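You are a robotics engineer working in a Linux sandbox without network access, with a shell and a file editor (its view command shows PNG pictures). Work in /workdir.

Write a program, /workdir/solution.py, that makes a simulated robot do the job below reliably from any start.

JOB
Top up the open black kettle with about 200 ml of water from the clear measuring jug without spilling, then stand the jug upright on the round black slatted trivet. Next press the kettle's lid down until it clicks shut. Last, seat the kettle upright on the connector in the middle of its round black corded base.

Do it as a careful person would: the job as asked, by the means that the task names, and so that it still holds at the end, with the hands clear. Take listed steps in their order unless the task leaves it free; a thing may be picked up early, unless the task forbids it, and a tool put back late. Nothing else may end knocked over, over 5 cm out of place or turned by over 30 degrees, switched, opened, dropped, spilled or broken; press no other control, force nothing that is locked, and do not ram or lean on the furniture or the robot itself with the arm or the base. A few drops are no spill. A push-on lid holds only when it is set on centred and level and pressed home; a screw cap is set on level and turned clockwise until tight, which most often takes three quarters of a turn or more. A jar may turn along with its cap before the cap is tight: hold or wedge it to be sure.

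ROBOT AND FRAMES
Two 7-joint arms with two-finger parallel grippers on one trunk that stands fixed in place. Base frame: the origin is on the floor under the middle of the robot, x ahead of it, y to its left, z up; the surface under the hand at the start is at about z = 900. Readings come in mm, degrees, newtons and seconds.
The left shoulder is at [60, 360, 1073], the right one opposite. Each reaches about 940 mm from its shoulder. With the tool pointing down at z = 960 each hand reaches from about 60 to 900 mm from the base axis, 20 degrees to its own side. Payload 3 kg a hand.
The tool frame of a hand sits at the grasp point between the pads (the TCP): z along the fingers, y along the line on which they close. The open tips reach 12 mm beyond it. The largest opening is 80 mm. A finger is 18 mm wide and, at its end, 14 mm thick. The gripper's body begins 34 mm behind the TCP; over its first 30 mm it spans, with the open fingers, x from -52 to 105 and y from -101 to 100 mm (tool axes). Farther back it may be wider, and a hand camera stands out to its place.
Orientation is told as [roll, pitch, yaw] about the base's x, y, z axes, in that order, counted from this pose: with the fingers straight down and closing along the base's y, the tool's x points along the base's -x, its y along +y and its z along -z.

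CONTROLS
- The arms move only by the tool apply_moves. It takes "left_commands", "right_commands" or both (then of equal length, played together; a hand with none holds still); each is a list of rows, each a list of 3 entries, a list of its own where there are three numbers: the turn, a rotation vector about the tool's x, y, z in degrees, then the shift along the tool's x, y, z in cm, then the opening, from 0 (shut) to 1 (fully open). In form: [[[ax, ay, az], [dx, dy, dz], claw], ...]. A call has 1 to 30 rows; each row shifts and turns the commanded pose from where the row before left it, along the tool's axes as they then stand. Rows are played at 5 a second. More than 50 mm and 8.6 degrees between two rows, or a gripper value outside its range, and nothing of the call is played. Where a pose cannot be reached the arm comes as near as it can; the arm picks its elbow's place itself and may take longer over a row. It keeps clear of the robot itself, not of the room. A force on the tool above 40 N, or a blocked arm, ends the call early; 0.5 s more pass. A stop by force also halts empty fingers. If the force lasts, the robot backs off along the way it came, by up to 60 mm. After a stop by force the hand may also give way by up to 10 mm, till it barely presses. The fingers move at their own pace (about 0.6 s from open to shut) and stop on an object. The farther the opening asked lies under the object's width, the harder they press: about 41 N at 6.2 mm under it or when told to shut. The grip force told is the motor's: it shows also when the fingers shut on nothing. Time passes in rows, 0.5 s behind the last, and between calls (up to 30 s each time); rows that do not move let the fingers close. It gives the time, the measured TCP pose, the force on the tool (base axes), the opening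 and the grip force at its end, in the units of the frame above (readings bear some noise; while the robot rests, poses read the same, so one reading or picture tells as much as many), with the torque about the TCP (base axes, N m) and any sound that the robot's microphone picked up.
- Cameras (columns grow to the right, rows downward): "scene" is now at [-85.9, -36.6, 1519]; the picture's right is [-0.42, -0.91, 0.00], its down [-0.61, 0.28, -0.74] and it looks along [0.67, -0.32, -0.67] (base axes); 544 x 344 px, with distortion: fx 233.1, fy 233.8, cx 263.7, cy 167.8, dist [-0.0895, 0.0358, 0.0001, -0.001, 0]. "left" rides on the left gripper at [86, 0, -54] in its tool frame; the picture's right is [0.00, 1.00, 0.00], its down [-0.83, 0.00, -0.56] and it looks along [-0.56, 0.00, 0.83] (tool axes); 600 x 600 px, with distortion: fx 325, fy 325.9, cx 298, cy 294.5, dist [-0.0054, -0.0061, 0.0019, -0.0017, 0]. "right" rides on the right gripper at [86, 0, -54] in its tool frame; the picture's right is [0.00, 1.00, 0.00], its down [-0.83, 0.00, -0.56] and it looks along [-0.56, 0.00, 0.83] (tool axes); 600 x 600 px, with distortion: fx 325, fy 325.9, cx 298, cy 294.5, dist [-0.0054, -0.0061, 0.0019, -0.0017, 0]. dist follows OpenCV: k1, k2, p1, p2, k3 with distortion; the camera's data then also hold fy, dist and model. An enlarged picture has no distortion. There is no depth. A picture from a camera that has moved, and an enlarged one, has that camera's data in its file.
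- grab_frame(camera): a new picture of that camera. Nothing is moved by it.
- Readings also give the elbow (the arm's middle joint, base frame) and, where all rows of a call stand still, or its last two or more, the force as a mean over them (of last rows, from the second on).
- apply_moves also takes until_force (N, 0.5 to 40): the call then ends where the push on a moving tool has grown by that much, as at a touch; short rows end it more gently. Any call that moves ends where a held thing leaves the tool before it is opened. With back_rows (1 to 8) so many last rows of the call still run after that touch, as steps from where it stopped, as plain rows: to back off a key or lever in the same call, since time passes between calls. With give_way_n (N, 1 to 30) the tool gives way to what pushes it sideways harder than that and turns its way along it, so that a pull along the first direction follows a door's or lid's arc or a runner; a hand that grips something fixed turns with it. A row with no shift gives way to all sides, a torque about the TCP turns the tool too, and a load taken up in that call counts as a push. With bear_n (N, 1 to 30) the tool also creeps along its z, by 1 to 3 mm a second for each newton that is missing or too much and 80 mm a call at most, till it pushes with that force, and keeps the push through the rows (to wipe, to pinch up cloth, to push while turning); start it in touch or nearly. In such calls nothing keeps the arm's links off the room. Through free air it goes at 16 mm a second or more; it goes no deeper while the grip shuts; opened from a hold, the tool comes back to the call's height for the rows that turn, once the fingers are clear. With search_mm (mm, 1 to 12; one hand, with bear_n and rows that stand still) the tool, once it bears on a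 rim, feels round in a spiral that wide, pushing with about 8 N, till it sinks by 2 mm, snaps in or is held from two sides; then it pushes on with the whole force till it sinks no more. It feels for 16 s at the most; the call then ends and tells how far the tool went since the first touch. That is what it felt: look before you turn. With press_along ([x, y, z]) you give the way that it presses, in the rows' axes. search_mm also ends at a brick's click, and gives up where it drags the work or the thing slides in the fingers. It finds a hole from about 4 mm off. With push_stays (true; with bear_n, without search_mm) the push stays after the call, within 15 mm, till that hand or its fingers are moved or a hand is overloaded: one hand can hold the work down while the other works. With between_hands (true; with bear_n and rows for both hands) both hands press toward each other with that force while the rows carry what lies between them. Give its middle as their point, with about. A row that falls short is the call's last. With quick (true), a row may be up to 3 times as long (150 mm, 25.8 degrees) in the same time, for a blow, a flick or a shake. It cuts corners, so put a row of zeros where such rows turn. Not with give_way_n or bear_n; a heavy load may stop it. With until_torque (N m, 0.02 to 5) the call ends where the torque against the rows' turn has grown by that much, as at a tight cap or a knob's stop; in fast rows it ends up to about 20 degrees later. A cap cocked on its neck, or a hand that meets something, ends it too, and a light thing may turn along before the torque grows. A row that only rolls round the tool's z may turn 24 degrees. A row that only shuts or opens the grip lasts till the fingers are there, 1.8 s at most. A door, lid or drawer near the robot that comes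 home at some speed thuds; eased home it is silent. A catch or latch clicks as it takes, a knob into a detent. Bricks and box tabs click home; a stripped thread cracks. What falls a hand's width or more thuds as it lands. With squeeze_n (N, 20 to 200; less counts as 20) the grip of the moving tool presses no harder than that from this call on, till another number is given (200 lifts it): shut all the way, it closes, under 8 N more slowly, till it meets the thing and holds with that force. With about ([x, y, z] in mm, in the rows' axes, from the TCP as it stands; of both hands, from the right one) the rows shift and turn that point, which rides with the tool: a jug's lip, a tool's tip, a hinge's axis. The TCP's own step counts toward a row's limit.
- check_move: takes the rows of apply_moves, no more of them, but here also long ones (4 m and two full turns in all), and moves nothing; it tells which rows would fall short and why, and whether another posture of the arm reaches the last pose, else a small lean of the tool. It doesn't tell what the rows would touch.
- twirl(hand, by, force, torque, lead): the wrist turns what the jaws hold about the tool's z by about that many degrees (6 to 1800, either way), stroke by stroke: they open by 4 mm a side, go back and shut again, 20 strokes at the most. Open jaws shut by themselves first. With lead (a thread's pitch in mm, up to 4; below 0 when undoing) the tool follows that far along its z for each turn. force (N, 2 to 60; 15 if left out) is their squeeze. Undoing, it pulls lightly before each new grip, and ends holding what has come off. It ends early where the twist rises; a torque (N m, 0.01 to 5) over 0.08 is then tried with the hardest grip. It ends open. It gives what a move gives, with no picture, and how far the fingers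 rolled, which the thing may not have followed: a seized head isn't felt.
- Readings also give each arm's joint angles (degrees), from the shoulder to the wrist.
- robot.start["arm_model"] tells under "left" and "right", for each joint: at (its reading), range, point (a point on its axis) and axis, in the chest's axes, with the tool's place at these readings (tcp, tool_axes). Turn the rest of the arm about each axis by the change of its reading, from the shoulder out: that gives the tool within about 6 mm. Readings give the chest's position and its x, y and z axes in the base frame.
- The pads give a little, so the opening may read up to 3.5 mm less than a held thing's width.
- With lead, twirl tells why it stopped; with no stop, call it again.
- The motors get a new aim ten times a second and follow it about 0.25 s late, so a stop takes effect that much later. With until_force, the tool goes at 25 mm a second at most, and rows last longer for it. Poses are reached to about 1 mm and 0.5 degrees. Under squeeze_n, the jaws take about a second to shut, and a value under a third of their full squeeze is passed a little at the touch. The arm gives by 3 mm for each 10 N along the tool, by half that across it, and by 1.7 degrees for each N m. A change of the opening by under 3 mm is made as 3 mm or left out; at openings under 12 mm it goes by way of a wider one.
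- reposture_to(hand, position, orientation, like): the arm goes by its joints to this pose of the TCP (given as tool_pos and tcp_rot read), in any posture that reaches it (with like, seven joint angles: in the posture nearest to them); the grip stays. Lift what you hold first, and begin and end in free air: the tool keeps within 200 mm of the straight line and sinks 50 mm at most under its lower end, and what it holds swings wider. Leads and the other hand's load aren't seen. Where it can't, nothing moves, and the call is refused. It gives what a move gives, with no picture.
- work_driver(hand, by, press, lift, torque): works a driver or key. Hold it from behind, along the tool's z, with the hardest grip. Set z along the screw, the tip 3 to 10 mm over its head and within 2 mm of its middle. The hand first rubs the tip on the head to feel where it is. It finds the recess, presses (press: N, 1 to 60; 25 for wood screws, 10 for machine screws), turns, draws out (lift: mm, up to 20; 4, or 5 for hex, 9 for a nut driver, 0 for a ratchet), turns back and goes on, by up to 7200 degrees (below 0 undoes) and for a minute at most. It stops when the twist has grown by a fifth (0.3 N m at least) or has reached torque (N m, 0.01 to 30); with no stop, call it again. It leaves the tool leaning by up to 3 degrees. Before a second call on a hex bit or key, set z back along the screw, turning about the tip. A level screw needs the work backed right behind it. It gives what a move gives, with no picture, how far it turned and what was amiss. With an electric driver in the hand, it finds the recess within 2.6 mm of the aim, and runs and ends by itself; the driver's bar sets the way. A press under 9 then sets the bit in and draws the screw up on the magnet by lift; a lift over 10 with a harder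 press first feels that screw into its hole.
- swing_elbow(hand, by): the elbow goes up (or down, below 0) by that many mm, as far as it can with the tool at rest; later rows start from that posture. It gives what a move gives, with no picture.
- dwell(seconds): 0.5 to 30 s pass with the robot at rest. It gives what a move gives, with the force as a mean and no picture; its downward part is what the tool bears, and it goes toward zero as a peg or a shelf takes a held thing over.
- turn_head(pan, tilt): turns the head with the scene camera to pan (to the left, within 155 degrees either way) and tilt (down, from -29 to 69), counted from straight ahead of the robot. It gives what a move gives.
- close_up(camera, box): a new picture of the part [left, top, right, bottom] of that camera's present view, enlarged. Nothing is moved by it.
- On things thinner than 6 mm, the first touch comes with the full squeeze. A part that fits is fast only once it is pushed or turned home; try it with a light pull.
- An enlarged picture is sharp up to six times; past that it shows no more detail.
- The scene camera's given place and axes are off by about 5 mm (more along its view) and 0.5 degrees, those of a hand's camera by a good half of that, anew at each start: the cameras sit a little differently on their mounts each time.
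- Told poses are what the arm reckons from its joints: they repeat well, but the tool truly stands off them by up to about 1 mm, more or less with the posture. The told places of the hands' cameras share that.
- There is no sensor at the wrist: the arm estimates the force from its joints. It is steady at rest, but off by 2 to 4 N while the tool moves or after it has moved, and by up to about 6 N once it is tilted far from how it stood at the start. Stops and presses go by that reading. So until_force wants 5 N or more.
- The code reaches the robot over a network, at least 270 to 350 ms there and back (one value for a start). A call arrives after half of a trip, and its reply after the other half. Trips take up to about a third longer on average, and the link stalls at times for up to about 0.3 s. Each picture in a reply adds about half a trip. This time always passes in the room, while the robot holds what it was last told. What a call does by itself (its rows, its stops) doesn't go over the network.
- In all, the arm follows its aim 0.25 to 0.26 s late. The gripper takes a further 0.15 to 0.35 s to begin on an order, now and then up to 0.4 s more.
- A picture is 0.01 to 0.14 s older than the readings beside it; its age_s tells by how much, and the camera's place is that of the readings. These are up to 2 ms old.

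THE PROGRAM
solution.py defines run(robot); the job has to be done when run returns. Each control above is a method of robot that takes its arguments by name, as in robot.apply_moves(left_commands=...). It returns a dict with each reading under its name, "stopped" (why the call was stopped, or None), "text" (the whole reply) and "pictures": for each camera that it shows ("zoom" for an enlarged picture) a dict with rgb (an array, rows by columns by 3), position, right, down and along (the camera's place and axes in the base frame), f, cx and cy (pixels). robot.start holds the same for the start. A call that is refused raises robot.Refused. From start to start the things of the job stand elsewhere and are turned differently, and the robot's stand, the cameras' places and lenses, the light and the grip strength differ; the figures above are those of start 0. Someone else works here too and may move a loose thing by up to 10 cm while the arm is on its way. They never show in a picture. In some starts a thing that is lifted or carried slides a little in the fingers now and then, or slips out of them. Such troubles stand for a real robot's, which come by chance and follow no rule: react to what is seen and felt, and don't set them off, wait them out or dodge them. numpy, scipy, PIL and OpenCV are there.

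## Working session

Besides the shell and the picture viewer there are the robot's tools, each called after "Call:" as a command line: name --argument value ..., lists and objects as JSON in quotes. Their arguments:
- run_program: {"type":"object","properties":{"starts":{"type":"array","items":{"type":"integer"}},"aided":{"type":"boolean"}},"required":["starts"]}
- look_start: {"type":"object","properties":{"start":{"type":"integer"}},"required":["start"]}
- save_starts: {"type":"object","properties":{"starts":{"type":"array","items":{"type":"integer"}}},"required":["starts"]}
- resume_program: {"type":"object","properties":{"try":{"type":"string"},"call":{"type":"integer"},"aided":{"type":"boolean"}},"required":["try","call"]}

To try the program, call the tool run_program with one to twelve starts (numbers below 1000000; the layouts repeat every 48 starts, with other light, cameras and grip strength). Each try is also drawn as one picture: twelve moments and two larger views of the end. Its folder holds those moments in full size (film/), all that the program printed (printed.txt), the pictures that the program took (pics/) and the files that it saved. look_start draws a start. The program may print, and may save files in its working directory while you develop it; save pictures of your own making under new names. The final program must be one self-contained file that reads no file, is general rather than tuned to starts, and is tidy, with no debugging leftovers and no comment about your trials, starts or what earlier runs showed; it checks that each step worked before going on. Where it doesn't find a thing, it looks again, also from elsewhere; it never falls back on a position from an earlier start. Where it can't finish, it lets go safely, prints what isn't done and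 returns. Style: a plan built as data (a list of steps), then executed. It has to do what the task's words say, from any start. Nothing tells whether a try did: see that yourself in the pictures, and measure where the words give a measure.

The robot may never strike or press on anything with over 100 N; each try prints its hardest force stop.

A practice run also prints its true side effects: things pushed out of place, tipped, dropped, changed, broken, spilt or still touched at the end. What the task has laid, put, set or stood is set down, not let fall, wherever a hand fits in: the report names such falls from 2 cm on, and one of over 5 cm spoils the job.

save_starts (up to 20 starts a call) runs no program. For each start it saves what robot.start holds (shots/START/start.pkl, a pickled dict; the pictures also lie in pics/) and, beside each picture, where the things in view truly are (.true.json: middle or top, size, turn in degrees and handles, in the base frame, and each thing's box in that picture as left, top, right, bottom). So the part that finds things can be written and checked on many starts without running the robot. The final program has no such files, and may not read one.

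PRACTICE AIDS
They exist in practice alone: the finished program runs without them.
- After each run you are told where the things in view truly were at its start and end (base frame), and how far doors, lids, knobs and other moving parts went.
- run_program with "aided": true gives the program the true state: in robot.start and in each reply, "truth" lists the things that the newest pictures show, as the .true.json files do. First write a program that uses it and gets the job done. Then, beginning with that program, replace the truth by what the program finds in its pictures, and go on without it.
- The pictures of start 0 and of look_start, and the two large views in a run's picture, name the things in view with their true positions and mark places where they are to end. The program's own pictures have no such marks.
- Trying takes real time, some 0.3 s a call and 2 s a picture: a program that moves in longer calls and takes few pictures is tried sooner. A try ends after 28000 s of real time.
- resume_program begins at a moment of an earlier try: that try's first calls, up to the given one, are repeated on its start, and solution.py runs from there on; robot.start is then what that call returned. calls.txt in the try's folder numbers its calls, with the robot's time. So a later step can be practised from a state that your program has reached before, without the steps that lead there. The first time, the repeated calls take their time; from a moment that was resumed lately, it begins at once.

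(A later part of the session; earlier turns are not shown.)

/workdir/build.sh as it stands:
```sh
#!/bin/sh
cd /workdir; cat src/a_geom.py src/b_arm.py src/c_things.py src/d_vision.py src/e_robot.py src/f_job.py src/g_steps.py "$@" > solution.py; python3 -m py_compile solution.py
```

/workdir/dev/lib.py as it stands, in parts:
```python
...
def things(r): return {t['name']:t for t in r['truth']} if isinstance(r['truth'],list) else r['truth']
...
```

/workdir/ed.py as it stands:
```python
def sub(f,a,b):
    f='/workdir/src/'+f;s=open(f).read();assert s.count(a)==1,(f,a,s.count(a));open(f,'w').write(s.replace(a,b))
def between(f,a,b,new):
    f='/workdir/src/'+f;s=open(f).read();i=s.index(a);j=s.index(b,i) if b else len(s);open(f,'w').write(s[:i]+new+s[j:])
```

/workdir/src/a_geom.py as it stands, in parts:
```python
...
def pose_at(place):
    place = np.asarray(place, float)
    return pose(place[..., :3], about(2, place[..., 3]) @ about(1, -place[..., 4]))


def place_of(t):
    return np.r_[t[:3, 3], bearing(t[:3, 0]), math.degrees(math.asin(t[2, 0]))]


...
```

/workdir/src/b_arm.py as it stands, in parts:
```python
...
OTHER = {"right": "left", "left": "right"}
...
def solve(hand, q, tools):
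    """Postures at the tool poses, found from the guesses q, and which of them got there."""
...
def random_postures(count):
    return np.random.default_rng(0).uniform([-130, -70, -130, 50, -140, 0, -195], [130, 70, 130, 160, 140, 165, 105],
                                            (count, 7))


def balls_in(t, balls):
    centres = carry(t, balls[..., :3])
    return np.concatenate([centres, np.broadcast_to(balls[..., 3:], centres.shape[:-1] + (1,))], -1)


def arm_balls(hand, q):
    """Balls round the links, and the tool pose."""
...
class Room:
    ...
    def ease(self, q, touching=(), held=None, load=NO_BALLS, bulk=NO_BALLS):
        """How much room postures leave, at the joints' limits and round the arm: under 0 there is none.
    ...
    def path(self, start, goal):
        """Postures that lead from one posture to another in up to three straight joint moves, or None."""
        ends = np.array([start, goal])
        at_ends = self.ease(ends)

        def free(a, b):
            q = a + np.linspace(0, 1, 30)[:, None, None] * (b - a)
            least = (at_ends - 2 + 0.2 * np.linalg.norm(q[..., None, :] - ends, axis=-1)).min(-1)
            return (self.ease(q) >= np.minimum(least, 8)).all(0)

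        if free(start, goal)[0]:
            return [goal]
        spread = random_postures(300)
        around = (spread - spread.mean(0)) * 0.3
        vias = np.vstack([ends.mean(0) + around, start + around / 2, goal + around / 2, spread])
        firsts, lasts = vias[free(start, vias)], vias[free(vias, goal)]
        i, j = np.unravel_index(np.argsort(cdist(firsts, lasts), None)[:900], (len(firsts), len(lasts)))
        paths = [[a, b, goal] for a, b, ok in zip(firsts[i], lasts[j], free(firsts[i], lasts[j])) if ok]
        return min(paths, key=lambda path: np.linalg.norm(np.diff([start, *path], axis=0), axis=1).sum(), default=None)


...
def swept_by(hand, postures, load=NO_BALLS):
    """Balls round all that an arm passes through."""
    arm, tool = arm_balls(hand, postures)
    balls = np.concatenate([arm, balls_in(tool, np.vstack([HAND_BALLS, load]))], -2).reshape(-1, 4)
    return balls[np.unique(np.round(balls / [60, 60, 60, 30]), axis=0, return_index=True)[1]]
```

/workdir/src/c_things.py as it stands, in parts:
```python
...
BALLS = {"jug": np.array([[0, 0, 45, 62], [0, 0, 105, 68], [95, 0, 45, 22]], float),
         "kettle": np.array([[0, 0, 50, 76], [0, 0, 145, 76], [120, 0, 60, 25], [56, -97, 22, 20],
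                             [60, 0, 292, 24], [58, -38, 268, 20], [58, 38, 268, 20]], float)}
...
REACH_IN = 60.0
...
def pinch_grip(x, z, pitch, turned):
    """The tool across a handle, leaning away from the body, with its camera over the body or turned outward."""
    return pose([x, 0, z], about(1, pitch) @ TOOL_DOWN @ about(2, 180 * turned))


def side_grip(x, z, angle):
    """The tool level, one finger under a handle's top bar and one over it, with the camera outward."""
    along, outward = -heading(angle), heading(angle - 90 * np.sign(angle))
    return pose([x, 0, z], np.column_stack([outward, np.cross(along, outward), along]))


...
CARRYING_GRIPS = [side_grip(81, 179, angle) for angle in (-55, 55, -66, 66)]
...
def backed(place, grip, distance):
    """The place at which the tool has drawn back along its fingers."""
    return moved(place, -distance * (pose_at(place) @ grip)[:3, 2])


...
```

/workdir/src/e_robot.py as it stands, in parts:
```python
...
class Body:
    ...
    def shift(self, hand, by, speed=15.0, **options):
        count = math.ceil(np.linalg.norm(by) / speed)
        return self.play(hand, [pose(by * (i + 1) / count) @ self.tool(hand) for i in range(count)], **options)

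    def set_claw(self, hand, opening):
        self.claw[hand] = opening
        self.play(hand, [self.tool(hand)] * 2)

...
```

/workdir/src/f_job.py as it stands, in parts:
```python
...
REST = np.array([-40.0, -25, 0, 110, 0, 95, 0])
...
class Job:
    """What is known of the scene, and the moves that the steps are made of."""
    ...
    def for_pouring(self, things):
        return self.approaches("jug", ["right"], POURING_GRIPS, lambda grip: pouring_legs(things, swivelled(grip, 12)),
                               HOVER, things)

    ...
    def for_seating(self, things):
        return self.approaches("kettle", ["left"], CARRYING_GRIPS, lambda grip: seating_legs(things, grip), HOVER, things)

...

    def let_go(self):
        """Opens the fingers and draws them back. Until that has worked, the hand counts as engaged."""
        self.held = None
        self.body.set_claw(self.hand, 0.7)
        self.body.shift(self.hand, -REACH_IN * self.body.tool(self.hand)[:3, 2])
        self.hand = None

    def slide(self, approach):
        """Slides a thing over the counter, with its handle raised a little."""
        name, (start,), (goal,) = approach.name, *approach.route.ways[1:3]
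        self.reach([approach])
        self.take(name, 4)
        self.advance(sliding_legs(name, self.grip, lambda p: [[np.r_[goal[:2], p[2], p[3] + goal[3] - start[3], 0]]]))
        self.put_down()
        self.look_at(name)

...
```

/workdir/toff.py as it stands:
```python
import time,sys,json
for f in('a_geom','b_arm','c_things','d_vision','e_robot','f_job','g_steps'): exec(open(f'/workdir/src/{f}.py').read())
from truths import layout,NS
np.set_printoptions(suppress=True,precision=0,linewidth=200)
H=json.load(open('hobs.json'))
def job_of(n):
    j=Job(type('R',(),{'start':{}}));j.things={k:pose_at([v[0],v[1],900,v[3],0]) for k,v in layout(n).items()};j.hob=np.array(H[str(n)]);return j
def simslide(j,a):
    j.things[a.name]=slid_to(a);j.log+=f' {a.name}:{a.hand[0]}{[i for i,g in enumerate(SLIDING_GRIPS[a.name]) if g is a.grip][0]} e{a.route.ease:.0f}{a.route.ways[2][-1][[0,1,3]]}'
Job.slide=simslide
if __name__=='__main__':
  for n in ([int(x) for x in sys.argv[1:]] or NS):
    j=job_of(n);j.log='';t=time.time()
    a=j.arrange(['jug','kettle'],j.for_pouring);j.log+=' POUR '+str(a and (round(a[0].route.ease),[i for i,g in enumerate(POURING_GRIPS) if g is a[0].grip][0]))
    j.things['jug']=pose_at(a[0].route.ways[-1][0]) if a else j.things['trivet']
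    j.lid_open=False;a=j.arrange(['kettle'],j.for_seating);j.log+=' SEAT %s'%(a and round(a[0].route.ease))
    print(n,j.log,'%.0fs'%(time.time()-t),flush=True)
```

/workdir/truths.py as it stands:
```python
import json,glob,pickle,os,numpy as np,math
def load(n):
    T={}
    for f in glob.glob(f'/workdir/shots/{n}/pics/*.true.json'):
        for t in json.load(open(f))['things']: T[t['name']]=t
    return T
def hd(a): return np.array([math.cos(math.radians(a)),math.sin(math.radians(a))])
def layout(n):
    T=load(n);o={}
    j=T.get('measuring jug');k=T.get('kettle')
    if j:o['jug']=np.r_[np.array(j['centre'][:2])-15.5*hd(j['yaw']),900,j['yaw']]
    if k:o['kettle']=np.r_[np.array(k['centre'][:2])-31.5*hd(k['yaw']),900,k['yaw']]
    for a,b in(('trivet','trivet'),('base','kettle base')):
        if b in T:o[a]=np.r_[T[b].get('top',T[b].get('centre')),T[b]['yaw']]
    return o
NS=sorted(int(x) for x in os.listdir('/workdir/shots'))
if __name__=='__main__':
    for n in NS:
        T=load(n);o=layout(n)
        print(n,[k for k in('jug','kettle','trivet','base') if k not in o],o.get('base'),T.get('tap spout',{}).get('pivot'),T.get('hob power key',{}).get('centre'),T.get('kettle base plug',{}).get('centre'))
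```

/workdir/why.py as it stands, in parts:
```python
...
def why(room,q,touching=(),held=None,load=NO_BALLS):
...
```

```bash
cd /workdir; cat > /tmp/t1.py <<'EOF'
import sys;sys.path.insert(0,'/workdir')
import numpy as np
for f in('a_geom','b_arm','c_things','d_vision','e_robot','f_job','g_steps'): exec(open(f'/workdir/old/src3/{f}.py').read())
from truths import layout
import json
np.set_printoptions(suppress=True,precision=0,linewidth=200)
H=json.load(open('hobs.json'))
for n in (17,14,7,35):
  j=Job(type('R',(),{'start':{}}));j.things={k:pose_at([v[0],v[1],900,v[3],0]) for k,v in layout(n).items()};j.hob=np.array(H[str(n)])
  a=j.for_pouring(j.things)[0];print(n,a.route.ease)
  for i,tr in enumerate(a.route.trail):
    arm,tool=arm_balls(a.hand,tr);t=tool@np.linalg.inv(a.grip)
    b=balls_in(t,BALLS['jug']);d=np.linalg.norm(arm[:,:,None,:3]-b[:,None,:,:3],axis=-1)-arm[:,:,None,3]-b[:,None,:,3]
    k=d[:,:6].min((1,2)).argmin();print('  ',i,place_of(t[k]),tr[k],d[k].min(1))
EOF
OMP_NUM_THREADS=1 python3 /tmp/t1.py
```

```text
17 3.2424387710810407
   0 [ 398. -232.  958. -120.   -0.] [  59.  -75.  -45.  160.  -39.   74. -195.] [332. 458. 436. 400. 311. 212. 136. 121.  63.]
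   1 [ 398. -232.  958. -120.   -0.] [  59.  -75.  -45.  160.  -39.   74. -195.] [332. 458. 436. 400. 311. 212. 136. 121.  63.]
   2 [ 406. -219.  940. -120.    0.] [  61.  -72.  -48.  162.  -41.   70. -194.] [348. 473. 451. 411. 317. 216. 136. 121.  63.]
   3 [ 286.  -76. 1112. -133.    8.] [  72.  -51.  -11.  136.  -11.   88. -163.] [301. 408. 377. 362. 282. 198. 136. 121.  63.]
   4 [ 282.  -81. 1137. -133.   63.] [  71.   14.  -26.   73.    5.  142. -182.] [225. 175. 120. 147. 117. 119. 137. 121.  63.]
   5 [ 439. -240. 1137.  147.  -20.] [ 37. -47.  10. 142. -27.  78. -98.] [354. 439. 404. 361. 269. 180. 119. 121.  63.]
   6 [ 443. -243. 1140.  147.  -23.] [ 37. -48.  12. 143. -29.  77. -97.] [355. 442. 407. 363. 270. 180. 118. 121.  63.]
   7 [ 665.   25.  958. -153.  -23.] [  52.    0.  -21.  137.  -25.    5. -152.] [560. 573. 522. 432. 329. 223. 134. 121.  63.]
14 3.5595654307791733
   0 [ 398. -424.  958. -142.   -0.] [-40. -53.   9. 161.  23.  68. 100.] [332. 457. 432. 384. 287. 191. 119. 121.  63.]
   1 [ 398. -424.  958. -142.   -0.] [-40. -53.   9. 161.  23.  68. 100.] [332. 457. 432. 384. 287. 191. 119. 121.  63.]
   2 [ 410. -414.  940. -142.    0.] [-38. -51.  11. 163.  25.  64. 101.] [344. 469. 444. 391. 294. 195. 120. 121.  63.]
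   3 [ 481. -220. 1112.  -54.    8.] [-12. -16.  18. 108.  11.  91.  59.] [338. 360. 313. 291. 210. 137. 104. 121.  63.]
   4 [ 475. -212. 1117.  -54.    4.] [-11. -14.  16. 106.  13.  93.  58.] [334. 352. 304. 283. 203. 134. 104. 121.  63.]
   5 [ 413. -375. 1137.  -94.  -20.] [-28. -25.  -8. 122.  27. 101.  60.] [280. 325. 284. 262. 187. 124. 105. 121.  63.]
   6 [ 413. -370.  998.  -94.  -23.] [-28. -21.  -8. 139.  29.  84.  50.] [288. 371. 337. 304. 219. 142. 101. 121.  63.]
   7 [ 735. -289. 1006. -114.  -23.] [-17.   9.   5. 108.  42.  61.  81.] [509. 492. 440. 381. 284. 186. 112. 121.  63.]
7 4.745246042217573
   0 [ 391. -209.  958.  122.    0.] [ 29. -33.  13. 148.  -8.  67. -79.] [334. 442. 411. 369. 274. 179. 111. 121.  63.]
   1 [ 391. -209.  958.  122.    0.] [ 29. -33.  13. 148.  -8.  67. -79.] [334. 442. 411. 369. 274. 179. 111. 121.  63.]
   2 [ 399. -222.  940.  122.    0.] [ 28. -33.  12. 151.  -9.  64. -80.] [341. 451. 421. 376. 279. 183. 112. 121.  63.]
   3 [ 456. -128. 1118.   33.   -2.] [ 13.  11.  22.  77.  -4. 110.   0.] [296. 252. 197. 195. 129.  86.  93. 121.  63.]
   4 [ 558.   15. 1133.  -66.   61.] [ 61.  43.  -9.  33. -41. 123. 103.] [402. 284. 234. 231. 166. 120. 120. 121.  63.]
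   5 [ 382. -187. 1137.  -64.  -20.] [ 16. -25. -18. 121.  24.  98.  65.] [294. 341. 299. 276. 198. 132. 106. 121.  63.]
   6 [ 380. -182.  998.  -64.  -23.] [ 16. -20. -19. 138.  27.  81.  54.] [301. 384. 348. 314. 228. 148. 102. 121.  63.]
   7 [ 675. -136. 1006. -104.  -23.] [ 18.   3. -17. 117.  45.  58.  81.] [499. 499. 448. 387. 288. 189. 112. 121.  63.]
35 8.160019191596163
   0 [ 397. -187.  949.   -6.    0.] [ 12.   3.   4. 113.  12.  97.  20.] [274. 322. 279. 269. 195. 135. 117. 137.  77.]
   1 [ 397. -187.  949.   -6.    0.] [ 12.   3.   4. 113.  12.  97.  20.] [274. 322. 279. 269. 195. 135. 117. 137.  77.]
   2 [ 363. -183.  940.   -6.   -0.] [ 13.  -2.   4. 120.  13.  95.  20.] [264. 330. 290. 278. 203. 139. 117. 137.  77.]
   3 [ 345. -186. 1121.   29.   -9.] [ 20.   8.  12.  84.   0. 132.   3.] [191. 167. 114. 131.  87.  76. 116. 137.  77.]
   4 [ 410. -103. 1137. -136.   63.] [  72.   20.  -44.   67.    6.  126. -195.] [299. 236. 181. 192. 143. 123. 145. 137.  77.]
   5 [ 385. -216. 1137.  124.  -20.] [ 26. -31.  34. 129. -35.  98. -69.] [295. 357. 319. 295. 218. 152. 126. 137.  77.]
   6 [ 387. -220.  998.  124.  -23.] [ 25. -23.  39. 143. -36.  86. -52.] [292. 383. 351. 319. 237. 161. 122. 137.  77.]
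   7 [ 643. -252.  958.  164.  -23.] [  9. -18.  11. 150. -98.  27. -57.] [489. 554. 511. 430. 325. 216. 123. 137.  77.]
```

```bash
cd /workdir; cat why.py; cat truths.py; python3 -c "
from truths import *
import json
H=json.load(open('hobs.json'))
for n in NS: 
    l=layout(n);print(n,*[k[0]+' %4d %4d %4d |'%(v[0],v[1],v[3]) for k,v in l.items()],[round(x) for x in H[str(n)][:2]])"
```

```text
BN=['up1','up2','elb','f1','f2','f3','wr','fl','hb','h1','h2','h3','cam','t1','t2','L0','L1','L2','L3']
def why(room,q,touching=(),held=None,load=NO_BALLS):
    arm,tool=arm_balls(room.hand,q);hand=balls_in(tool,np.vstack([HAND_BALLS,load]));B=np.vstack([arm,hand]);o=[]
    for i,b in enumerate(B):
        b=b[None]
        for n,p in room.posts.items():
            if n!=held and not(i>8 and n in touching): o.append(((gap_to_posts(b,p)-10*(i<9))/2,BN[i],n))
        for n,k in zip(['mast',*KITCHEN],room.blocks): o.append((gap_to_blocks(b,k[None])/2,BN[i],n))
        if i>8: o.append((gap_to_balls(b,SHOULDER_BALLS)/2,BN[i],'shoulder'))
        if i<15: o.append(((b[0,2]-b[0,3]-COUNTER-20*(i<9))/2,BN[i],'counter'))
    J=np.minimum(q-JOINT_LOW,JOINT_HIGH-q)-3;o+=[(J.min(),'q%d'%(J.argmin()+1),''),(q[3]-28,'stretch','')]
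    e=min(o);return '%.0f %s %s'%e
def worst(room,route,legs):
    o=[]
    for t,l in zip(route.trail[1:],legs):
        e=room.ease(t,l.touching,l.held,l.load);i=e.argmin();o.append(why(room,t[i],l.touching,l.held,l.load)+'@%d/%d'%(i,len(t)))
    return o
import json,glob,pickle,os,numpy as np,math
def load(n):
    T={}
    for f in glob.glob(f'/workdir/shots/{n}/pics/*.true.json'):
        for t in json.load(open(f))['things']: T[t['name']]=t
    return T
def hd(a): return np.array([math.cos(math.radians(a)),math.sin(math.radians(a))])
def layout(n):
    T=load(n);o={}
    j=T.get('measuring jug');k=T.get('kettle')
    if j:o['jug']=np.r_[np.array(j['centre'][:2])-15.5*hd(j['yaw']),900,j['yaw']]
    if k:o['kettle']=np.r_[np.array(k['centre'][:2])-31.5*hd(k['yaw']),900,k['yaw']]
    for a,b in(('trivet','trivet'),('base','kettle base')):
        if b in T:o[a]=np.r_[T[b].get('top',T[b].get('centre')),T[b]['yaw']]
    return o
NS=sorted(int(x) for x in os.listdir('/workdir/shots'))
if __name__=='__main__':
    for n in NS:
        T=load(n);o=layout(n)
        print(n,[k for k in('jug','kettle','trivet','base') if k not in o],o.get('base'),T.get('tap spout',{}).get('pivot'),T.get('hob power key',{}).get('centre'),T.get('kettle base plug',{}).get('centre'))
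0 j  381 -437 -107 | k  350   62  -48 | t  768 -304  -91 | b  804  193   18 | [502, -450]
1 j  391 -265  -38 | k  479  207 -111 | t  730 -194 -109 | b  737  219  -59 | [552, -350]
2 j  424 -388   88 | k  432  191 -146 | t  532 -110  -74 | b  887  298  -36 | [502, -400]
3 j  294 -185  171 | k  404   68   43 | t  657 -240  177 | b  830  255  140 | [452, -400]
4 j  386 -344 -176 | k  448  123   69 | t  611 -226  112 | b  755  236 -106 | [552, -400]
5 j  387 -332  -21 | k  485  166  -63 | t  703 -244   86 | b  939  284   93 | [552, -400]
6 j  288 -287  106 | k  302  192  122 | t  550 -141  -77 | b  684  274    5 | [452, -350]
7 j  399 -222  122 | k  479  161  161 | t  673 -143   13 | b  766  294   18 | [552, -350]
8 j  408 -441 -109 | k  430   97   -5 | t  493 -216   67 | b  729  237    8 | [502, -400]
9 j  352 -283 -114 | k  478   66  -87 | t  550 -262   88 | b  771  175   37 | [502, -400]
10 j  364 -218   70 | k  423   81  -41 | t  630 -208  111 | b  931  264  -25 | [552, -400]
11 j  305 -432   45 | k  451  150  -67 | t  740 -243   74 | b  826  226   47 | [502, -400]
12 j  325 -361  157 | k  307   97  137 | t  591 -224   -3 | b  857  291 -108 | [452, -400]
13 j  292 -248  -59 | k  339   -5   10 | t  628 -174  167 | b  869  276 -115 | [502, -400]
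14 j  410 -414 -142 | k  403  -95   81 | t  732 -296 -179 | b  793  154  -60 | [552, -450]
15 j  402 -398  -61 | k  478  168  122 | t  607 -146   69 | b  945  327  -58 | [552, -350]
16 j  386 -372  -68 | k  368  -74   76 | t  602 -235 -174 | b  959  291 -121 | [552, -400]
17 j  405 -218 -120 | k  364   37  137 | t  626    5 -163 | b  868  410  139 | [502, -350]
18 j  269 -269  -47 | k  392  -17   15 | t  563 -227  -86 | b  859  316  -13 | [452, -400]
20 j  415 -348  -16 | k  308  219  -53 | t  564  -84 -107 | b  777  330 -123 | [502, -350]
21 j  263 -305   63 | k  401  117  -21 | t  541 -161   80 | b  846  356  -78 | [452, -350]
22 j  291 -468  -20 | k  471   41   27 | t  613 -221 -166 | b  765  128 -112 | [502, -450]
23 j  436 -473 -164 | k  431   58  -61 | t  535 -261  -92 | b  906  220 -113 | [502, -450]
24 j  402 -307    8 | k  496   24  174 | t  672 -192   -6 | b  958  292 -126 | [552, -400]
25 j  339 -345  -26 | k  425   21  152 | t  600 -190  -90 | b  891  323  159 | [502, -350]
26 j  396 -317  103 | k  513  114  -75 | t  661 -187 -124 | b  933  326  -45 | [552, -400]
27 j  537 -216  178 | k  423  129  180 | t  672  -46   -3 | b  930  391  113 | [552, -350]
28 j  247 -237   69 | k  428  159 -154 | t  561 -165  -81 | b  828  349  117 | [452, -350]
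29 j  398 -383  -15 | k  420   34  -43 | t  715  -68  -72 | b  977  321  -40 | [602, -400]
30 j  366 -251   14 | k  385   40   -1 | t  638 -193  169 | b  749  286 -127 | [502, -350]
31 j  296 -446  -10 | k  311   26   99 | t  559 -261 -124 | b  909  242   41 | [502, -450]
32 j  316 -201  -11 | k  260   83   16 | t  585 -183   11 | b  657  235   -2 | [452, -350]
33 j  239 -113   61 | k  251  231  -60 | t  494 -131  -91 | b  846  293   46 | [602, -350]
34 j  334 -398  136 | k  318  -51 -120 | t  656 -262    0 | b  719  286 -124 | [452, -400]
35 j  362 -183   -6 | k  503   14  119 | t  600 -240  -90 | b  880  265 -166 | [502, -400]
36 j  287 -107   37 | k  403  124  170 | t  560 -154 -124 | b  848  358   40 | [452, -350]
37 j  516 -311  -88 | k  602  206  171 | t  723  -70   -2 | b 1056  442 -111 | [652, -250]
38 j  381 -421  -90 | k  452  113 -177 | t  514 -210  -65 | b  701  241  -96 | [452, -400]
39 j  391 -264  -53 | k  522  142 -114 | t  650 -190  -90 | b  911  341  -38 | [552, -350]
40 j  332 -291   79 | k  430  107 -101 | t  592 -171 -173 | b  946  306  -80 | [552, -400]
41 j  390 -141   68 | k  439   96  166 | t  600 -190  -90 | b  906  342 -146 | [502, -350]
42 j  323 -489   71 | k  423   -4  112 | t  599 -247 -146 | b  813  274 -152 | [502, -450]
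43 j  320 -325   96 | k  424  131 -158 | t  645   -6  -88 | b  909  292 -138 | [502, -400]
44 j  337 -401 -145 | k  342  179 -101 | t  569 -136   99 | b  824  344  135 | [452, -400]
45 j  289 -356   25 | k  374   97 -108 | t  621 -128   22 | b  906  254   50 | [502, -400]
46 j  348 -244 -152 | k  379   66  102 | t  641 -219   97 | b  910  242  -29 | [502, -450]
47 j  305 -262  -89 | k  295   23   94 | t  576 -167 -150 | b  729  215  -50 | [502, -350]
```

```bash
cd /workdir; cat > /tmp/t2.py <<'EOF'
exec(open('/workdir/toff.py').read().split("if __name__")[0]);exec(open('/workdir/why.py').read())
def best(j,name,hand,grip):
    room=j.room(hand);o=[]
    for back in (REACH_IN,0):
        tool=pose_at(backed(place_of(j.things[name]),grip,back))@grip
        q,there=solve(hand,random_postures(300),tool);q=q[there]
        if not len(q): o.append('unreachable');continue
        e=room.ease(q,[name]);o.append(why(room,q[e.argmax()],[name]))
    return o
n=int(sys.argv[1]);j=job_of(n)
G={'jug':[(f'p{p} t{t}',pinch_grip(x,129,p,t)) for x,p in((84,-25),(82,-15),(78,0),(77,35)) for t in(0,1)],
   'kettle':[(f's{a}',side_grip(81,179,a)) for a in(-55,55,-66,66,-85,85)]+[(f'p{p}',pinch_grip(x,z,p,1)) for x,z,p in((115,168,45),(110,173,25),(112,172,10))]}
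for name in G:
    for hand in OTHER:
        for l,g in G[name]: print(name,hand,l,best(j,name,hand,g))
EOF
OMP_NUM_THREADS=1 PYTHONPATH=. python3 /tmp/t2.py 12
```

```text
Traceback (most recent call last):
  File "/tmp/t2.py", line 1, in <module>
    exec(open('/workdir/toff.py').read().split("if __name__")[0]);exec(open('/workdir/why.py').read())
    ~~~~^^^^^^^^^^^^^^^^^^^^^^^^^^^^^^^^^^^^^^^^^^^^^^^^^^^^^^^^^
  File "<string>", line 2, in <module>
  File "<string>", line 10, in <module>
ModuleNotFoundError: No module named 'cv2'
```

```bash
cd /workdir; OMP_NUM_THREADS=1 PYTHONPATH=.:$PYTHONPATH python3 /tmp/t2.py 12
```

```text
jug right p-25 t0 ['17 q4 ', '8 q4 ']
jug right p-25 t1 ['17 q4 ', '-2 cam shoulder']
jug right p-15 t0 ['13 q4 ', '4 q4 ']
jug right p-15 t1 ['9 cam shoulder', '-8 cam shoulder']
jug right p0 t0 ['6 q4 ', 'unreachable']
jug right p0 t1 ['-4 cam shoulder', 'unreachable']
jug right p35 t0 ['unreachable', 'unreachable']
jug right p35 t1 ['unreachable', 'unreachable']
jug left p-25 t0 ['unreachable', '8 up2 mast']
jug left p-25 t1 ['unreachable', '-2 cam shoulder']
jug left p-15 t0 ['7 elb kettle', '6 h3 shoulder']
jug left p-15 t1 ['7 elb kettle', '-8 cam shoulder']
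jug left p0 t0 ['8 h3 shoulder', '-1 h3 shoulder']
jug left p0 t1 ['-4 cam shoulder', '-15 cam shoulder']
jug left p35 t0 ['-27 h3 shoulder', '-19 h3 shoulder']
jug left p35 t1 ['-29 cam shoulder', '-20 cam shoulder']
kettle right s-55 ['unreachable', 'unreachable']
kettle right s55 ['-39 wr mast', '-9 wr mast']
kettle right s-66 ['unreachable', 'unreachable']
kettle right s66 ['-29 fl mast', '-1 fl mast']
kettle right s-85 ['unreachable', 'unreachable']
kettle right s85 ['-5 fl mast', '6 hb kettle']
kettle right p45 ['-30 cam shoulder', '-11 cam shoulder']
kettle right p25 ['-8 cam shoulder', '-6 cam shoulder']
kettle right p10 ['4 q7 ', '-6 hb kettle']
kettle left s-55 ['-27 f1 kettle', 'unreachable']
kettle left s55 ['-35 fl mast', 'unreachable']
kettle left s-66 ['-0 cam shoulder', 'unreachable']
kettle left s66 ['-35 wr mast', '-18 wr mast']
kettle left s-85 ['21 q4 ', '6 hb kettle']
kettle left s85 ['-19 wr mast', '-1 wr mast']
kettle left p45 ['unreachable', 'unreachable']
kettle left p25 ['unreachable', 'unreachable']
kettle left p10 ['6 hb kettle', '-6 hb kettle']
```

```bash
cd /workdir; cat > /tmp/e.py <<'EOF'
from ed import *
between('c_things.py','SLIDING_GRIPS = {','LID_GRIP','''SLIDING_GRIPS = {
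    "jug": [pinch_grip(x, 129, pitch, turned) for x, pitch in ((78, 0), (77, 35), (82, -15)) for turned in (False, True)],
    "kettle": CARRYING_GRIPS[:2] + [pinch_grip(x, z, pitch, True) for x, z, pitch in ((115, 168, 45), (110, 173, 25), (95, 179, 0))],
}
''')
EOF
python3 - <<'EOF'
import sys;sys.path.insert(0,'/workdir');exec(open('/tmp/e.py').read())
EOF
export OMP_NUM_THREADS=1; (python3 toff.py 12 34 45 > /tmp/a.out &  python3 toff.py 6 44 32 > /tmp/b.out; wait); cat /tmp/a.out /tmp/b.out
```

```text
12  jug:r4 e3[ 380. -280.  -23.] POUR (14, 1) kettle:l4 e12[400.  50. 117.] SEAT 9 19s
34  jug:r4 e5[ 380. -280.   16.] POUR (14, 1) kettle:r4 e16[400.  50. 100.] SEAT 10 26s
45  POUR (14, 1) kettle:r4 e20[387.  74.  92.] SEAT 9 12s
6  POUR (13, 0) kettle:r4 e1[400.  50. 102.] SEAT 14 7s
44  kettle:l2 e5[460.  50.  99.] jug:r5 e8[ 380. -280.  -25.] POUR (18, 0) SEAT 14 32s
32  POUR (9, 1) SEAT 6 2s
```

```bash
cd /workdir; cat > /tmp/e.py <<'EOF'
from ed import *
between('f_job.py','    def let_go(self):','    def slide(self','''    def let_go(self):
        """Opens the fingers and draws them back. Until they are clear of the handle, the hand counts as engaged."""
        self.held = None
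        self.body.set_claw(self.hand, 0.7)
        tool = self.body.tool(self.hand)
        try:
            self.body.shift(self.hand, -REACH_IN * tool[:3, 2])
        except Trouble:
            if math.dist(self.body.tool(self.hand)[:3, 3], tool[:3, 3]) < REACH_IN / 2:
                raise
        self.hand = None

''')
sub('c_things.py','''[pinch_grip(x, 129, pitch, turned) for x, pitch in ((78, 0), (77, 35), (82, -15)) for turned in (False, True)]''',
'''[pinch_grip(*place, turned) for place in ((78, 129, 0), (77, 129, 35), (82, 132, -15)) for turned in (False, True)]''')
sub('c_things.py','[pinch_grip(x, z, pitch, True) for x, z, pitch in ((115','[pinch_grip(*place, True) for place in ((115')
sub('b_arm.py','''        paths = [[a, b, goal] for a, b, ok in zip(firsts[i], lasts[j], free(firsts[i], lasts[j])) if ok]
''','''        paths = [[firsts[i[k]], lasts[j[k]], goal] for k in np.flatnonzero(free(firsts[i], lasts[j]))] if len(i) else []
''')
EOF
cat > ed.sh <<'EOF'
#!/bin/sh
cd /workdir; PYTHONPATH=/workdir:$PYTHONPATH OMP_NUM_THREADS=1 python3 "${1:-/tmp/e.py}"
EOF
chmod +x ed.sh; ./ed.sh
cat > /tmp/t3.py <<'EOF'
exec(open('/workdir/toff.py').read().split("if __name__")[0])
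rng=np.random.default_rng(1)
j=job_of(17);room=j.room('left',swept_by('right',REST[None]))
a=j.for_seating(j.things)[0];q=a.route.trail[-1][-1];j.things['kettle']=pose_at(a.route.ways[-1][0]);room=j.room('left',swept_by('right',REST[None]))
t=time.time();print(room.path(q,REST),time.time()-t)
Q=random_postures(2000);Q=Q[room.ease(Q)>5]
for i in range(10):
    t=time.time();p=room.path(Q[2*i],Q[2*i+1]);print(p and len(p),p and np.allclose(p[0],p[-2 if len(p)>1 else 0]),'%.1f'%(time.time()-t))
EOF
./ed.sh /tmp/t3.py
```

```text
[array([-26.,   4.,  18., 123., 130.,  43., -64.]), array([-25., -13.,  32., 115.,  96.,  56., -62.]), array([-40., -25.,   0., 110.,   0.,  95.,   0.])] 2.0184500217437744
3 True 1.9
3 False 1.8
3 True 1.9
1 True 0.0
3 True 2.0
3 True 2.0
3 False 2.0
1 True 0.0
3 True 1.8
1 True 0.0
```

```bash
cd /workdir; ./build.sh src/z_debug.py
```

```text
(no output)
```

Call:
run_program --starts '[60,54,49,92,68,87]' --aided true

```text
start 60: the program ran to its end; ended at 397 s after 149 calls; force stops 0; side effects: none; picture: runs/029_start60/film.png
truly, at the start (base frame, mm): measuring jug middle [311.0, -355.0, 972.0], turned 157.0 degrees; kettle middle [284.0, 119.0, 998.0], turned 137.0 degrees; trivet top [591.0, -224.0, 918.0], turned -3.0 degrees; kettle lid middle [268.0, 133.0, 1156.0], turned to 81.8 degrees (shut 0.0, open 82.0); kettle base top [857.0, 291.0, 917.0], turned -108.0 degrees
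truly, at the end (base frame, mm): measuring jug middle [581.0, -211.0, 990.0], turned 127.0 degrees; kettle middle [830.0, 281.0, 1014.0], turned -159.0 degrees; kettle lid middle [856.0, 290.0, 1115.0], turned to -0.0 degrees (shut 0.0, open 82.0); tap spout middle [612.0, 590.0, 1172.0], turned to 0.0 degrees (shut 0.0, open 60.0); slotted turner middle [333.0, -620.0, 916.0], turned 0.0 degrees; whisk middle [290.0, -700.0, 926.0], turned 0.0 degrees; left zone key middle [474.0, -590.0, 905.0], slid to -0.0 (shut 0.0, open 2.0); right zone key middle [474.0, -700.0, 905.0], slid to -0.0 (shut 0.0, open 2.0); plus key middle [474.0, -525.0, 905.0], slid to -0.0 (shut 0.0, open 2.0); minus key middle [474.0, -485.0, 905.0], slid to -0.0 (shut 0.0, open 2.0); hob power key middle [474.0, -440.0, 905.0], slid to -0.0 (shut 0.0, open 2.0)
truly, parts that move: kettle lid turns from 0 (shut) to 82 (open) degrees: 81.8 at the start, -0 to 82 on the way, -0 at the end; hob power key slides from 0 (shut) to 2 (open) mm: -0 at the start, -0 to -0 on the way, -0 at the end; minus key slides from 0 (shut) to 2 (open) mm: -0 at the start, -0 to -0 on the way, -0 at the end; plus key slides from 0 (shut) to 2 (open) mm: -0 at the start, -0 to -0 on the way, -0 at the end; left zone key slides from 0 (shut) to 2 (open) mm: -0 at the start, -0 to -0 on the way, -0 at the end; top drawer unit drawer slides from 0 (shut) to 635 (open) mm: 0 at the start, 0 to 0 on the way, 0 at the end; kettle switch turns from 0 (shut) to 14 (open) degrees: 0 at the start, 0 to 0 on the way, 0 at the end; tap spout turns from 0 (shut) to 60 (open) degrees: 0 at the start, 0 to 0 on the way, 0 at the end
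Poured about 179 ml.
Done.

start 54: the program ran to its end; ended at 340 s after 143 calls; force stops 0; side effects: none; picture: runs/029_start54/film.png
truly, at the start (base frame, mm): measuring jug middle [284.0, -273.0, 972.0], turned 106.0 degrees; kettle middle [286.0, 219.0, 998.0], turned 122.0 degrees; trivet top [550.0, -141.0, 918.0], turned -77.0 degrees; kettle lid middle [274.0, 237.0, 1156.0], turned to 82.0 degrees (shut 0.0, open 82.0); kettle base top [684.0, 274.0, 917.0], turned 5.0 degrees; tap spout middle [612.0, 640.0, 1172.0], turned to 0.0 degrees (shut 0.0, open 60.0); duck piece middle [664.0, -405.0, 924.0], turned -90.0 degrees; duck piece middle [634.0, -443.0, 924.0], turned -90.0 degrees; duck piece middle [695.0, -395.0, 925.0], turned -90.0 degrees; duck piece middle [656.0, -441.0, 920.0], turned -90.0 degrees; duck piece middle [671.0, -432.0, 920.0], turned -90.0 degrees; hob power key middle [474.0, -390.0, 905.0], slid to -0.0 (shut 0.0, open 2.0); duck piece middle [651.0, -504.0, 919.0], turned -90.0 degrees; minus key middle [474.0, -435.0, 905.0], slid to -0.0 (shut 0.0, open 2.0); duck piece middle [689.0, -475.0, 919.0], turned -90.0 degrees; duck piece middle [630.0, -533.0, 921.0], turned -90.0 degrees
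truly, at the end (base frame, mm): measuring jug middle [544.0, -130.0, 990.0], turned 112.0 degrees; kettle middle [654.0, 265.0, 1014.0], turned -162.0 degrees; kettle lid middle [681.0, 273.0, 1115.0], turned to -0.0 degrees (shut 0.0, open 82.0); tap spout middle [612.0, 640.0, 1172.0], turned to 0.0 degrees (shut 0.0, open 60.0); slotted turner middle [333.0, -570.0, 916.0], turned 0.0 degrees; whisk middle [290.0, -650.0, 926.0], turned 0.0 degrees; right zone key middle [474.0, -650.0, 905.0], slid to -0.0 (shut 0.0, open 2.0); left zone key middle [474.0, -540.0, 905.0], slid to -0.0 (shut 0.0, open 2.0); plus key middle [474.0, -475.0, 905.0], slid to -0.0 (shut 0.0, open 2.0); minus key middle [474.0, -435.0, 905.0], slid to -0.0 (shut 0.0, open 2.0)
truly, parts that move: kettle lid turns from 0 (shut) to 82 (open) degrees: 82 at the start, -0 to 82 on the way, -0 at the end; tap spout turns from 0 (shut) to 60 (open) degrees: 0 at the start, 0 to 0 on the way, 0 at the end; hob power key slides from 0 (shut) to 2 (open) mm: -0 at the start, -0 to -0 on the way, -0 at the end; minus key slides from 0 (shut) to 2 (open) mm: -0 at the start, -0 to -0 on the way, -0 at the end; plus key slides from 0 (shut) to 2 (open) mm: -0 at the start, -0 to -0 on the way, -0 at the end; left zone key slides from 0 (shut) to 2 (open) mm: -0 at the start, -0 to -0 on the way, -0 at the end; top drawer unit drawer slides from 0 (shut) to 635 (open) mm: 0 at the start, 0 to 0 on the way, 0 at the end; second drawer unit drawer slides from 0 (shut) to 635 (open) mm: 0 at the start, 0 to 0 on the way, 0 at the end
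Poured about 199 ml.
Done.

start 49: the program ran to its end; ended at 337 s after 128 calls; force stops 0; side effects: none; picture: runs/029_start49/film.png
truly, at the start (base frame, mm): measuring jug middle [403.0, -275.0, 972.0], turned -38.0 degrees; kettle middle [468.0, 178.0, 998.0], turned -111.0 degrees; trivet top [730.0, -194.0, 918.0], turned -109.0 degrees; kettle lid middle [460.0, 157.0, 1156.0], turned to 81.8 degrees (shut 0.0, open 82.0); kettle base top [737.0, 219.0, 917.0], turned -59.0 degrees
truly, at the end (base frame, mm): measuring jug middle [717.0, -185.0, 990.0], turned 138.0 degrees; kettle middle [708.0, 214.0, 1014.0], turned -166.0 degrees; kettle lid middle [735.0, 220.0, 1115.0], turned to -0.0 degrees (shut 0.0, open 82.0); tap spout middle [712.0, 640.0, 1172.0], turned to 0.0 degrees (shut 0.0, open 60.0); whisk middle [390.0, -650.0, 926.0], turned 0.0 degrees; slotted turner middle [433.0, -570.0, 916.0], turned 0.0 degrees; right zone key middle [574.0, -650.0, 905.0], slid to -0.0 (shut 0.0, open 2.0)
truly, parts that move: kettle lid turns from 0 (shut) to 82 (open) degrees: 81.8 at the start, -0 to 81.9 on the way, -0 at the end; kettle switch turns from 0 (shut) to 14 (open) degrees: 0 at the start, 0 to 0 on the way, 0 at the end; top drawer unit drawer slides from 0 (shut) to 635 (open) mm: 0 at the start, 0 to 0 on the way, 0 at the end; hob power key slides from 0 (shut) to 2 (open) mm: -0 at the start, -0 to -0 on the way, -0 at the end; minus key slides from 0 (shut) to 2 (open) mm: -0 at the start, -0 to -0 on the way, -0 at the end; plus key slides from 0 (shut) to 2 (open) mm: -0 at the start, -0 to -0 on the way, -0 at the end; left zone key slides from 0 (shut) to 2 (open) mm: -0 at the start,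 -0 to -0 on the way, -0 at the end; tap spout turns from 0 (shut) to 60 (open) degrees: 0 at the start, 0 to 0 on the way, 0 at the end
Poured about 203 ml.
Done.

start 92: the program ran to its end; ended at 396 s after 155 calls; force stops 0; side effects: none; picture: runs/029_start92/film.png
truly, at the start (base frame, mm): measuring jug middle [325.0, -410.0, 972.0], turned -145.0 degrees; kettle middle [336.0, 149.0, 998.0], turned -101.0 degrees; trivet top [569.0, -136.0, 918.0], turned 99.0 degrees; kettle lid middle [333.0, 128.0, 1156.0], turned to 81.8 degrees (shut 0.0, open 82.0); kettle base top [824.0, 344.0, 923.0], turned 135.0 degrees
truly, at the end (base frame, mm): measuring jug middle [574.0, -150.0, 990.0], turned -65.0 degrees; kettle middle [803.0, 331.0, 1019.0], turned -141.0 degrees; kettle lid middle [821.0, 353.0, 1119.0], turned to -0.0 degrees (shut 0.0, open 82.0); tap spout middle [612.0, 590.0, 1172.0], turned to 0.0 degrees (shut 0.0, open 60.0); slotted turner middle [333.0, -620.0, 916.0], turned 0.0 degrees; whisk middle [290.0, -700.0, 926.0], turned 0.0 degrees; left zone key middle [474.0, -590.0, 905.0], slid to -0.0 (shut 0.0, open 2.0); right zone key middle [474.0, -700.0, 905.0], slid to -0.0 (shut 0.0, open 2.0); plus key middle [474.0, -525.0, 905.0], slid to -0.0 (shut 0.0, open 2.0); minus key middle [474.0, -485.0, 905.0], slid to -0.0 (shut 0.0, open 2.0); hob power key middle [474.0, -440.0, 905.0], slid to -0.0 (shut 0.0, open 2.0)
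truly, parts that move: kettle lid turns from 0 (shut) to 82 (open) degrees: 81.8 at the start, -0 to 82 on the way, -0 at the end; kettle switch turns from 0 (shut) to 14 (open) degrees: 0 at the start, 0 to 0 on the way, 0 at the end; top drawer unit drawer slides from 0 (shut) to 635 (open) mm: 0 at the start, 0 to 0 on the way, 0 at the end; tap spout turns from 0 (shut) to 60 (open) degrees: 0 at the start, 0 to 0 on the way, 0 at the end; tap lever turns from 0 (shut) to 40 (open) degrees: 0 at the start, 0 to 0 on the way, 0 at the end; left zone key slides from 0 (shut) to 2 (open) mm: -0 at the start, -0 to -0 on the way, -0 at the end; right zone key slides from 0 (shut) to 2 (open) mm: -0 at the start, -0 to -0 on the way, -0 at the end; plus key slides from 0 (shut) to 2 (open) mm: -0 at the start, -0 to -0 on the way, -0 at the end
Poured about 197 ml.
Done.

start 68: the program ran to its end; ended at 307 s after 123 calls; force stops 0; side effects: none; picture: runs/029_start68/film.png
truly, at the start (base frame, mm): measuring jug middle [430.0, -353.0, 972.0], turned -16.0 degrees; kettle middle [327.0, 194.0, 998.0], turned -53.0 degrees; trivet top [564.0, -84.0, 918.0], turned -107.0 degrees; kettle lid middle [340.0, 177.0, 1156.0], turned to 82.0 degrees (shut 0.0, open 82.0); kettle base top [777.0, 330.0, 920.0], turned -123.0 degrees; tap spout middle [662.0, 640.0, 1172.0], turned to 0.0 degrees (shut 0.0, open 60.0); hob power key middle [524.0, -390.0, 905.0], slid to -0.0 (shut 0.0, open 2.0); duck piece middle [684.0, -443.0, 924.0], turned -90.0 degrees; duck piece middle [714.0, -405.0, 924.0], turned -90.0 degrees; minus key middle [524.0, -435.0, 905.0], slid to -0.0 (shut 0.0, open 2.0); duck piece middle [706.0, -441.0, 920.0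], turned -90.0 degrees; duck piece middle [721.0, -432.0, 920.0], turned -90.0 degrees; plus key middle [524.0, -475.0, 905.0], slid to -0.0 (shut 0.0, open 2.0); duck piece middle [745.0, -395.0, 925.0], turned -90.0 degrees; duck piece middle [701.0, -504.0, 919.0], turned -90.0 degrees; duck piece middle [739.0, -475.0, 919.0], turned -90.0 degrees
truly, at the end (base frame, mm): measuring jug middle [574.0, -99.0, 990.0], turned -61.0 degrees; kettle middle [751.0, 306.0, 1016.0], turned -142.0 degrees; kettle lid middle [769.0, 321.0, 1118.0], turned to -0.0 degrees (shut 0.0, open 82.0); tap spout middle [662.0, 640.0, 1172.0], turned to 0.0 degrees (shut 0.0, open 60.0); whisk middle [340.0, -650.0, 926.0], turned 0.0 degrees; slotted turner middle [383.0, -570.0, 916.0], turned 0.0 degrees; right zone key middle [524.0, -650.0, 905.0], slid to -0.0 (shut 0.0, open 2.0); left zone key middle [524.0, -540.0, 905.0], slid to -0.0 (shut 0.0, open 2.0)
truly, parts that move: kettle lid turns from 0 (shut) to 82 (open) degrees: 82 at the start, -0 to 82 on the way, -0 at the end; tap spout turns from 0 (shut) to 60 (open) degrees: 0 at the start, 0 to 0 on the way, 0 at the end; hob power key slides from 0 (shut) to 2 (open) mm: -0 at the start, -0 to -0 on the way, -0 at the end; minus key slides from 0 (shut) to 2 (open) mm: -0 at the start, -0 to -0 on the way, -0 at the end; plus key slides from 0 (shut) to 2 (open) mm: -0 at the start, -0 to -0 on the way, -0 at the end; kettle switch turns from 0 (shut) to 14 (open) degrees: 0 at the start, 0 to 0 on the way, 0 at the end; top drawer unit drawer slides from 0 (shut) to 635 (open) mm: 0 at the start, 0 to 0 on the way, 0 at the end; right zone key slides from 0 (shut) to 2 (open) mm: -0 at the start, -0 to -0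 on the way, -0 at the end
Poured about 197 ml.
Done.

start 87: the program ran to its end; ended at 422 s after 172 calls; force stops 0; side effects: none; picture: runs/029_start87/film.png
truly, at the start (base frame, mm): measuring jug middle [401.0, -277.0, 972.0], turned -53.0 degrees; kettle middle [510.0, 114.0, 998.0], turned -114.0 degrees; trivet top [650.0, -190.0, 918.0], turned -90.0 degrees; kettle lid middle [502.0, 94.0, 1156.0], turned to 81.8 degrees (shut 0.0, open 82.0); kettle base top [911.0, 341.0, 917.0], turned -38.0 degrees
truly, at the end (base frame, mm): measuring jug middle [642.0, -184.0, 990.0], turned 135.0 degrees; kettle middle [879.0, 324.0, 1014.0], turned -152.0 degrees; kettle lid middle [904.0, 337.0, 1115.0], turned to -0.0 degrees (shut 0.0, open 82.0); tap spout middle [712.0, 640.0, 1172.0], turned to 0.0 degrees (shut 0.0, open 60.0); whisk middle [390.0, -650.0, 926.0], turned 0.0 degrees; slotted turner middle [433.0, -570.0, 916.0], turned 0.0 degrees; right zone key middle [574.0, -650.0, 905.0], slid to -0.0 (shut 0.0, open 2.0)
truly, parts that move: kettle lid turns from 0 (shut) to 82 (open) degrees: 81.8 at the start, -0 to 81.9 on the way, -0 at the end; kettle switch turns from 0 (shut) to 14 (open) degrees: 0 at the start, 0 to 0 on the way, 0 at the end; top drawer unit drawer slides from 0 (shut) to 635 (open) mm: 0 at the start, 0 to 0 on the way, 0 at the end; hob power key slides from 0 (shut) to 2 (open) mm: -0 at the start, -0 to -0 on the way, -0 at the end; minus key slides from 0 (shut) to 2 (open) mm: -0 at the start, -0 to -0 on the way, -0 at the end; plus key slides from 0 (shut) to 2 (open) mm: -0 at the start, -0 to -0 on the way, -0 at the end; left zone key slides from 0 (shut) to 2 (open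) mm: -0 at the start, -0 to -0 on the way, -0 at the end; right zone key slides from 0 (shut) to 2 (open) mm: -0 at the start, -0 to -0 on the way, -0 at the end
Poured about 192 ml.
Trouble while trying to seat the kettle on its base: the kettle is not where it was.
Done.
```

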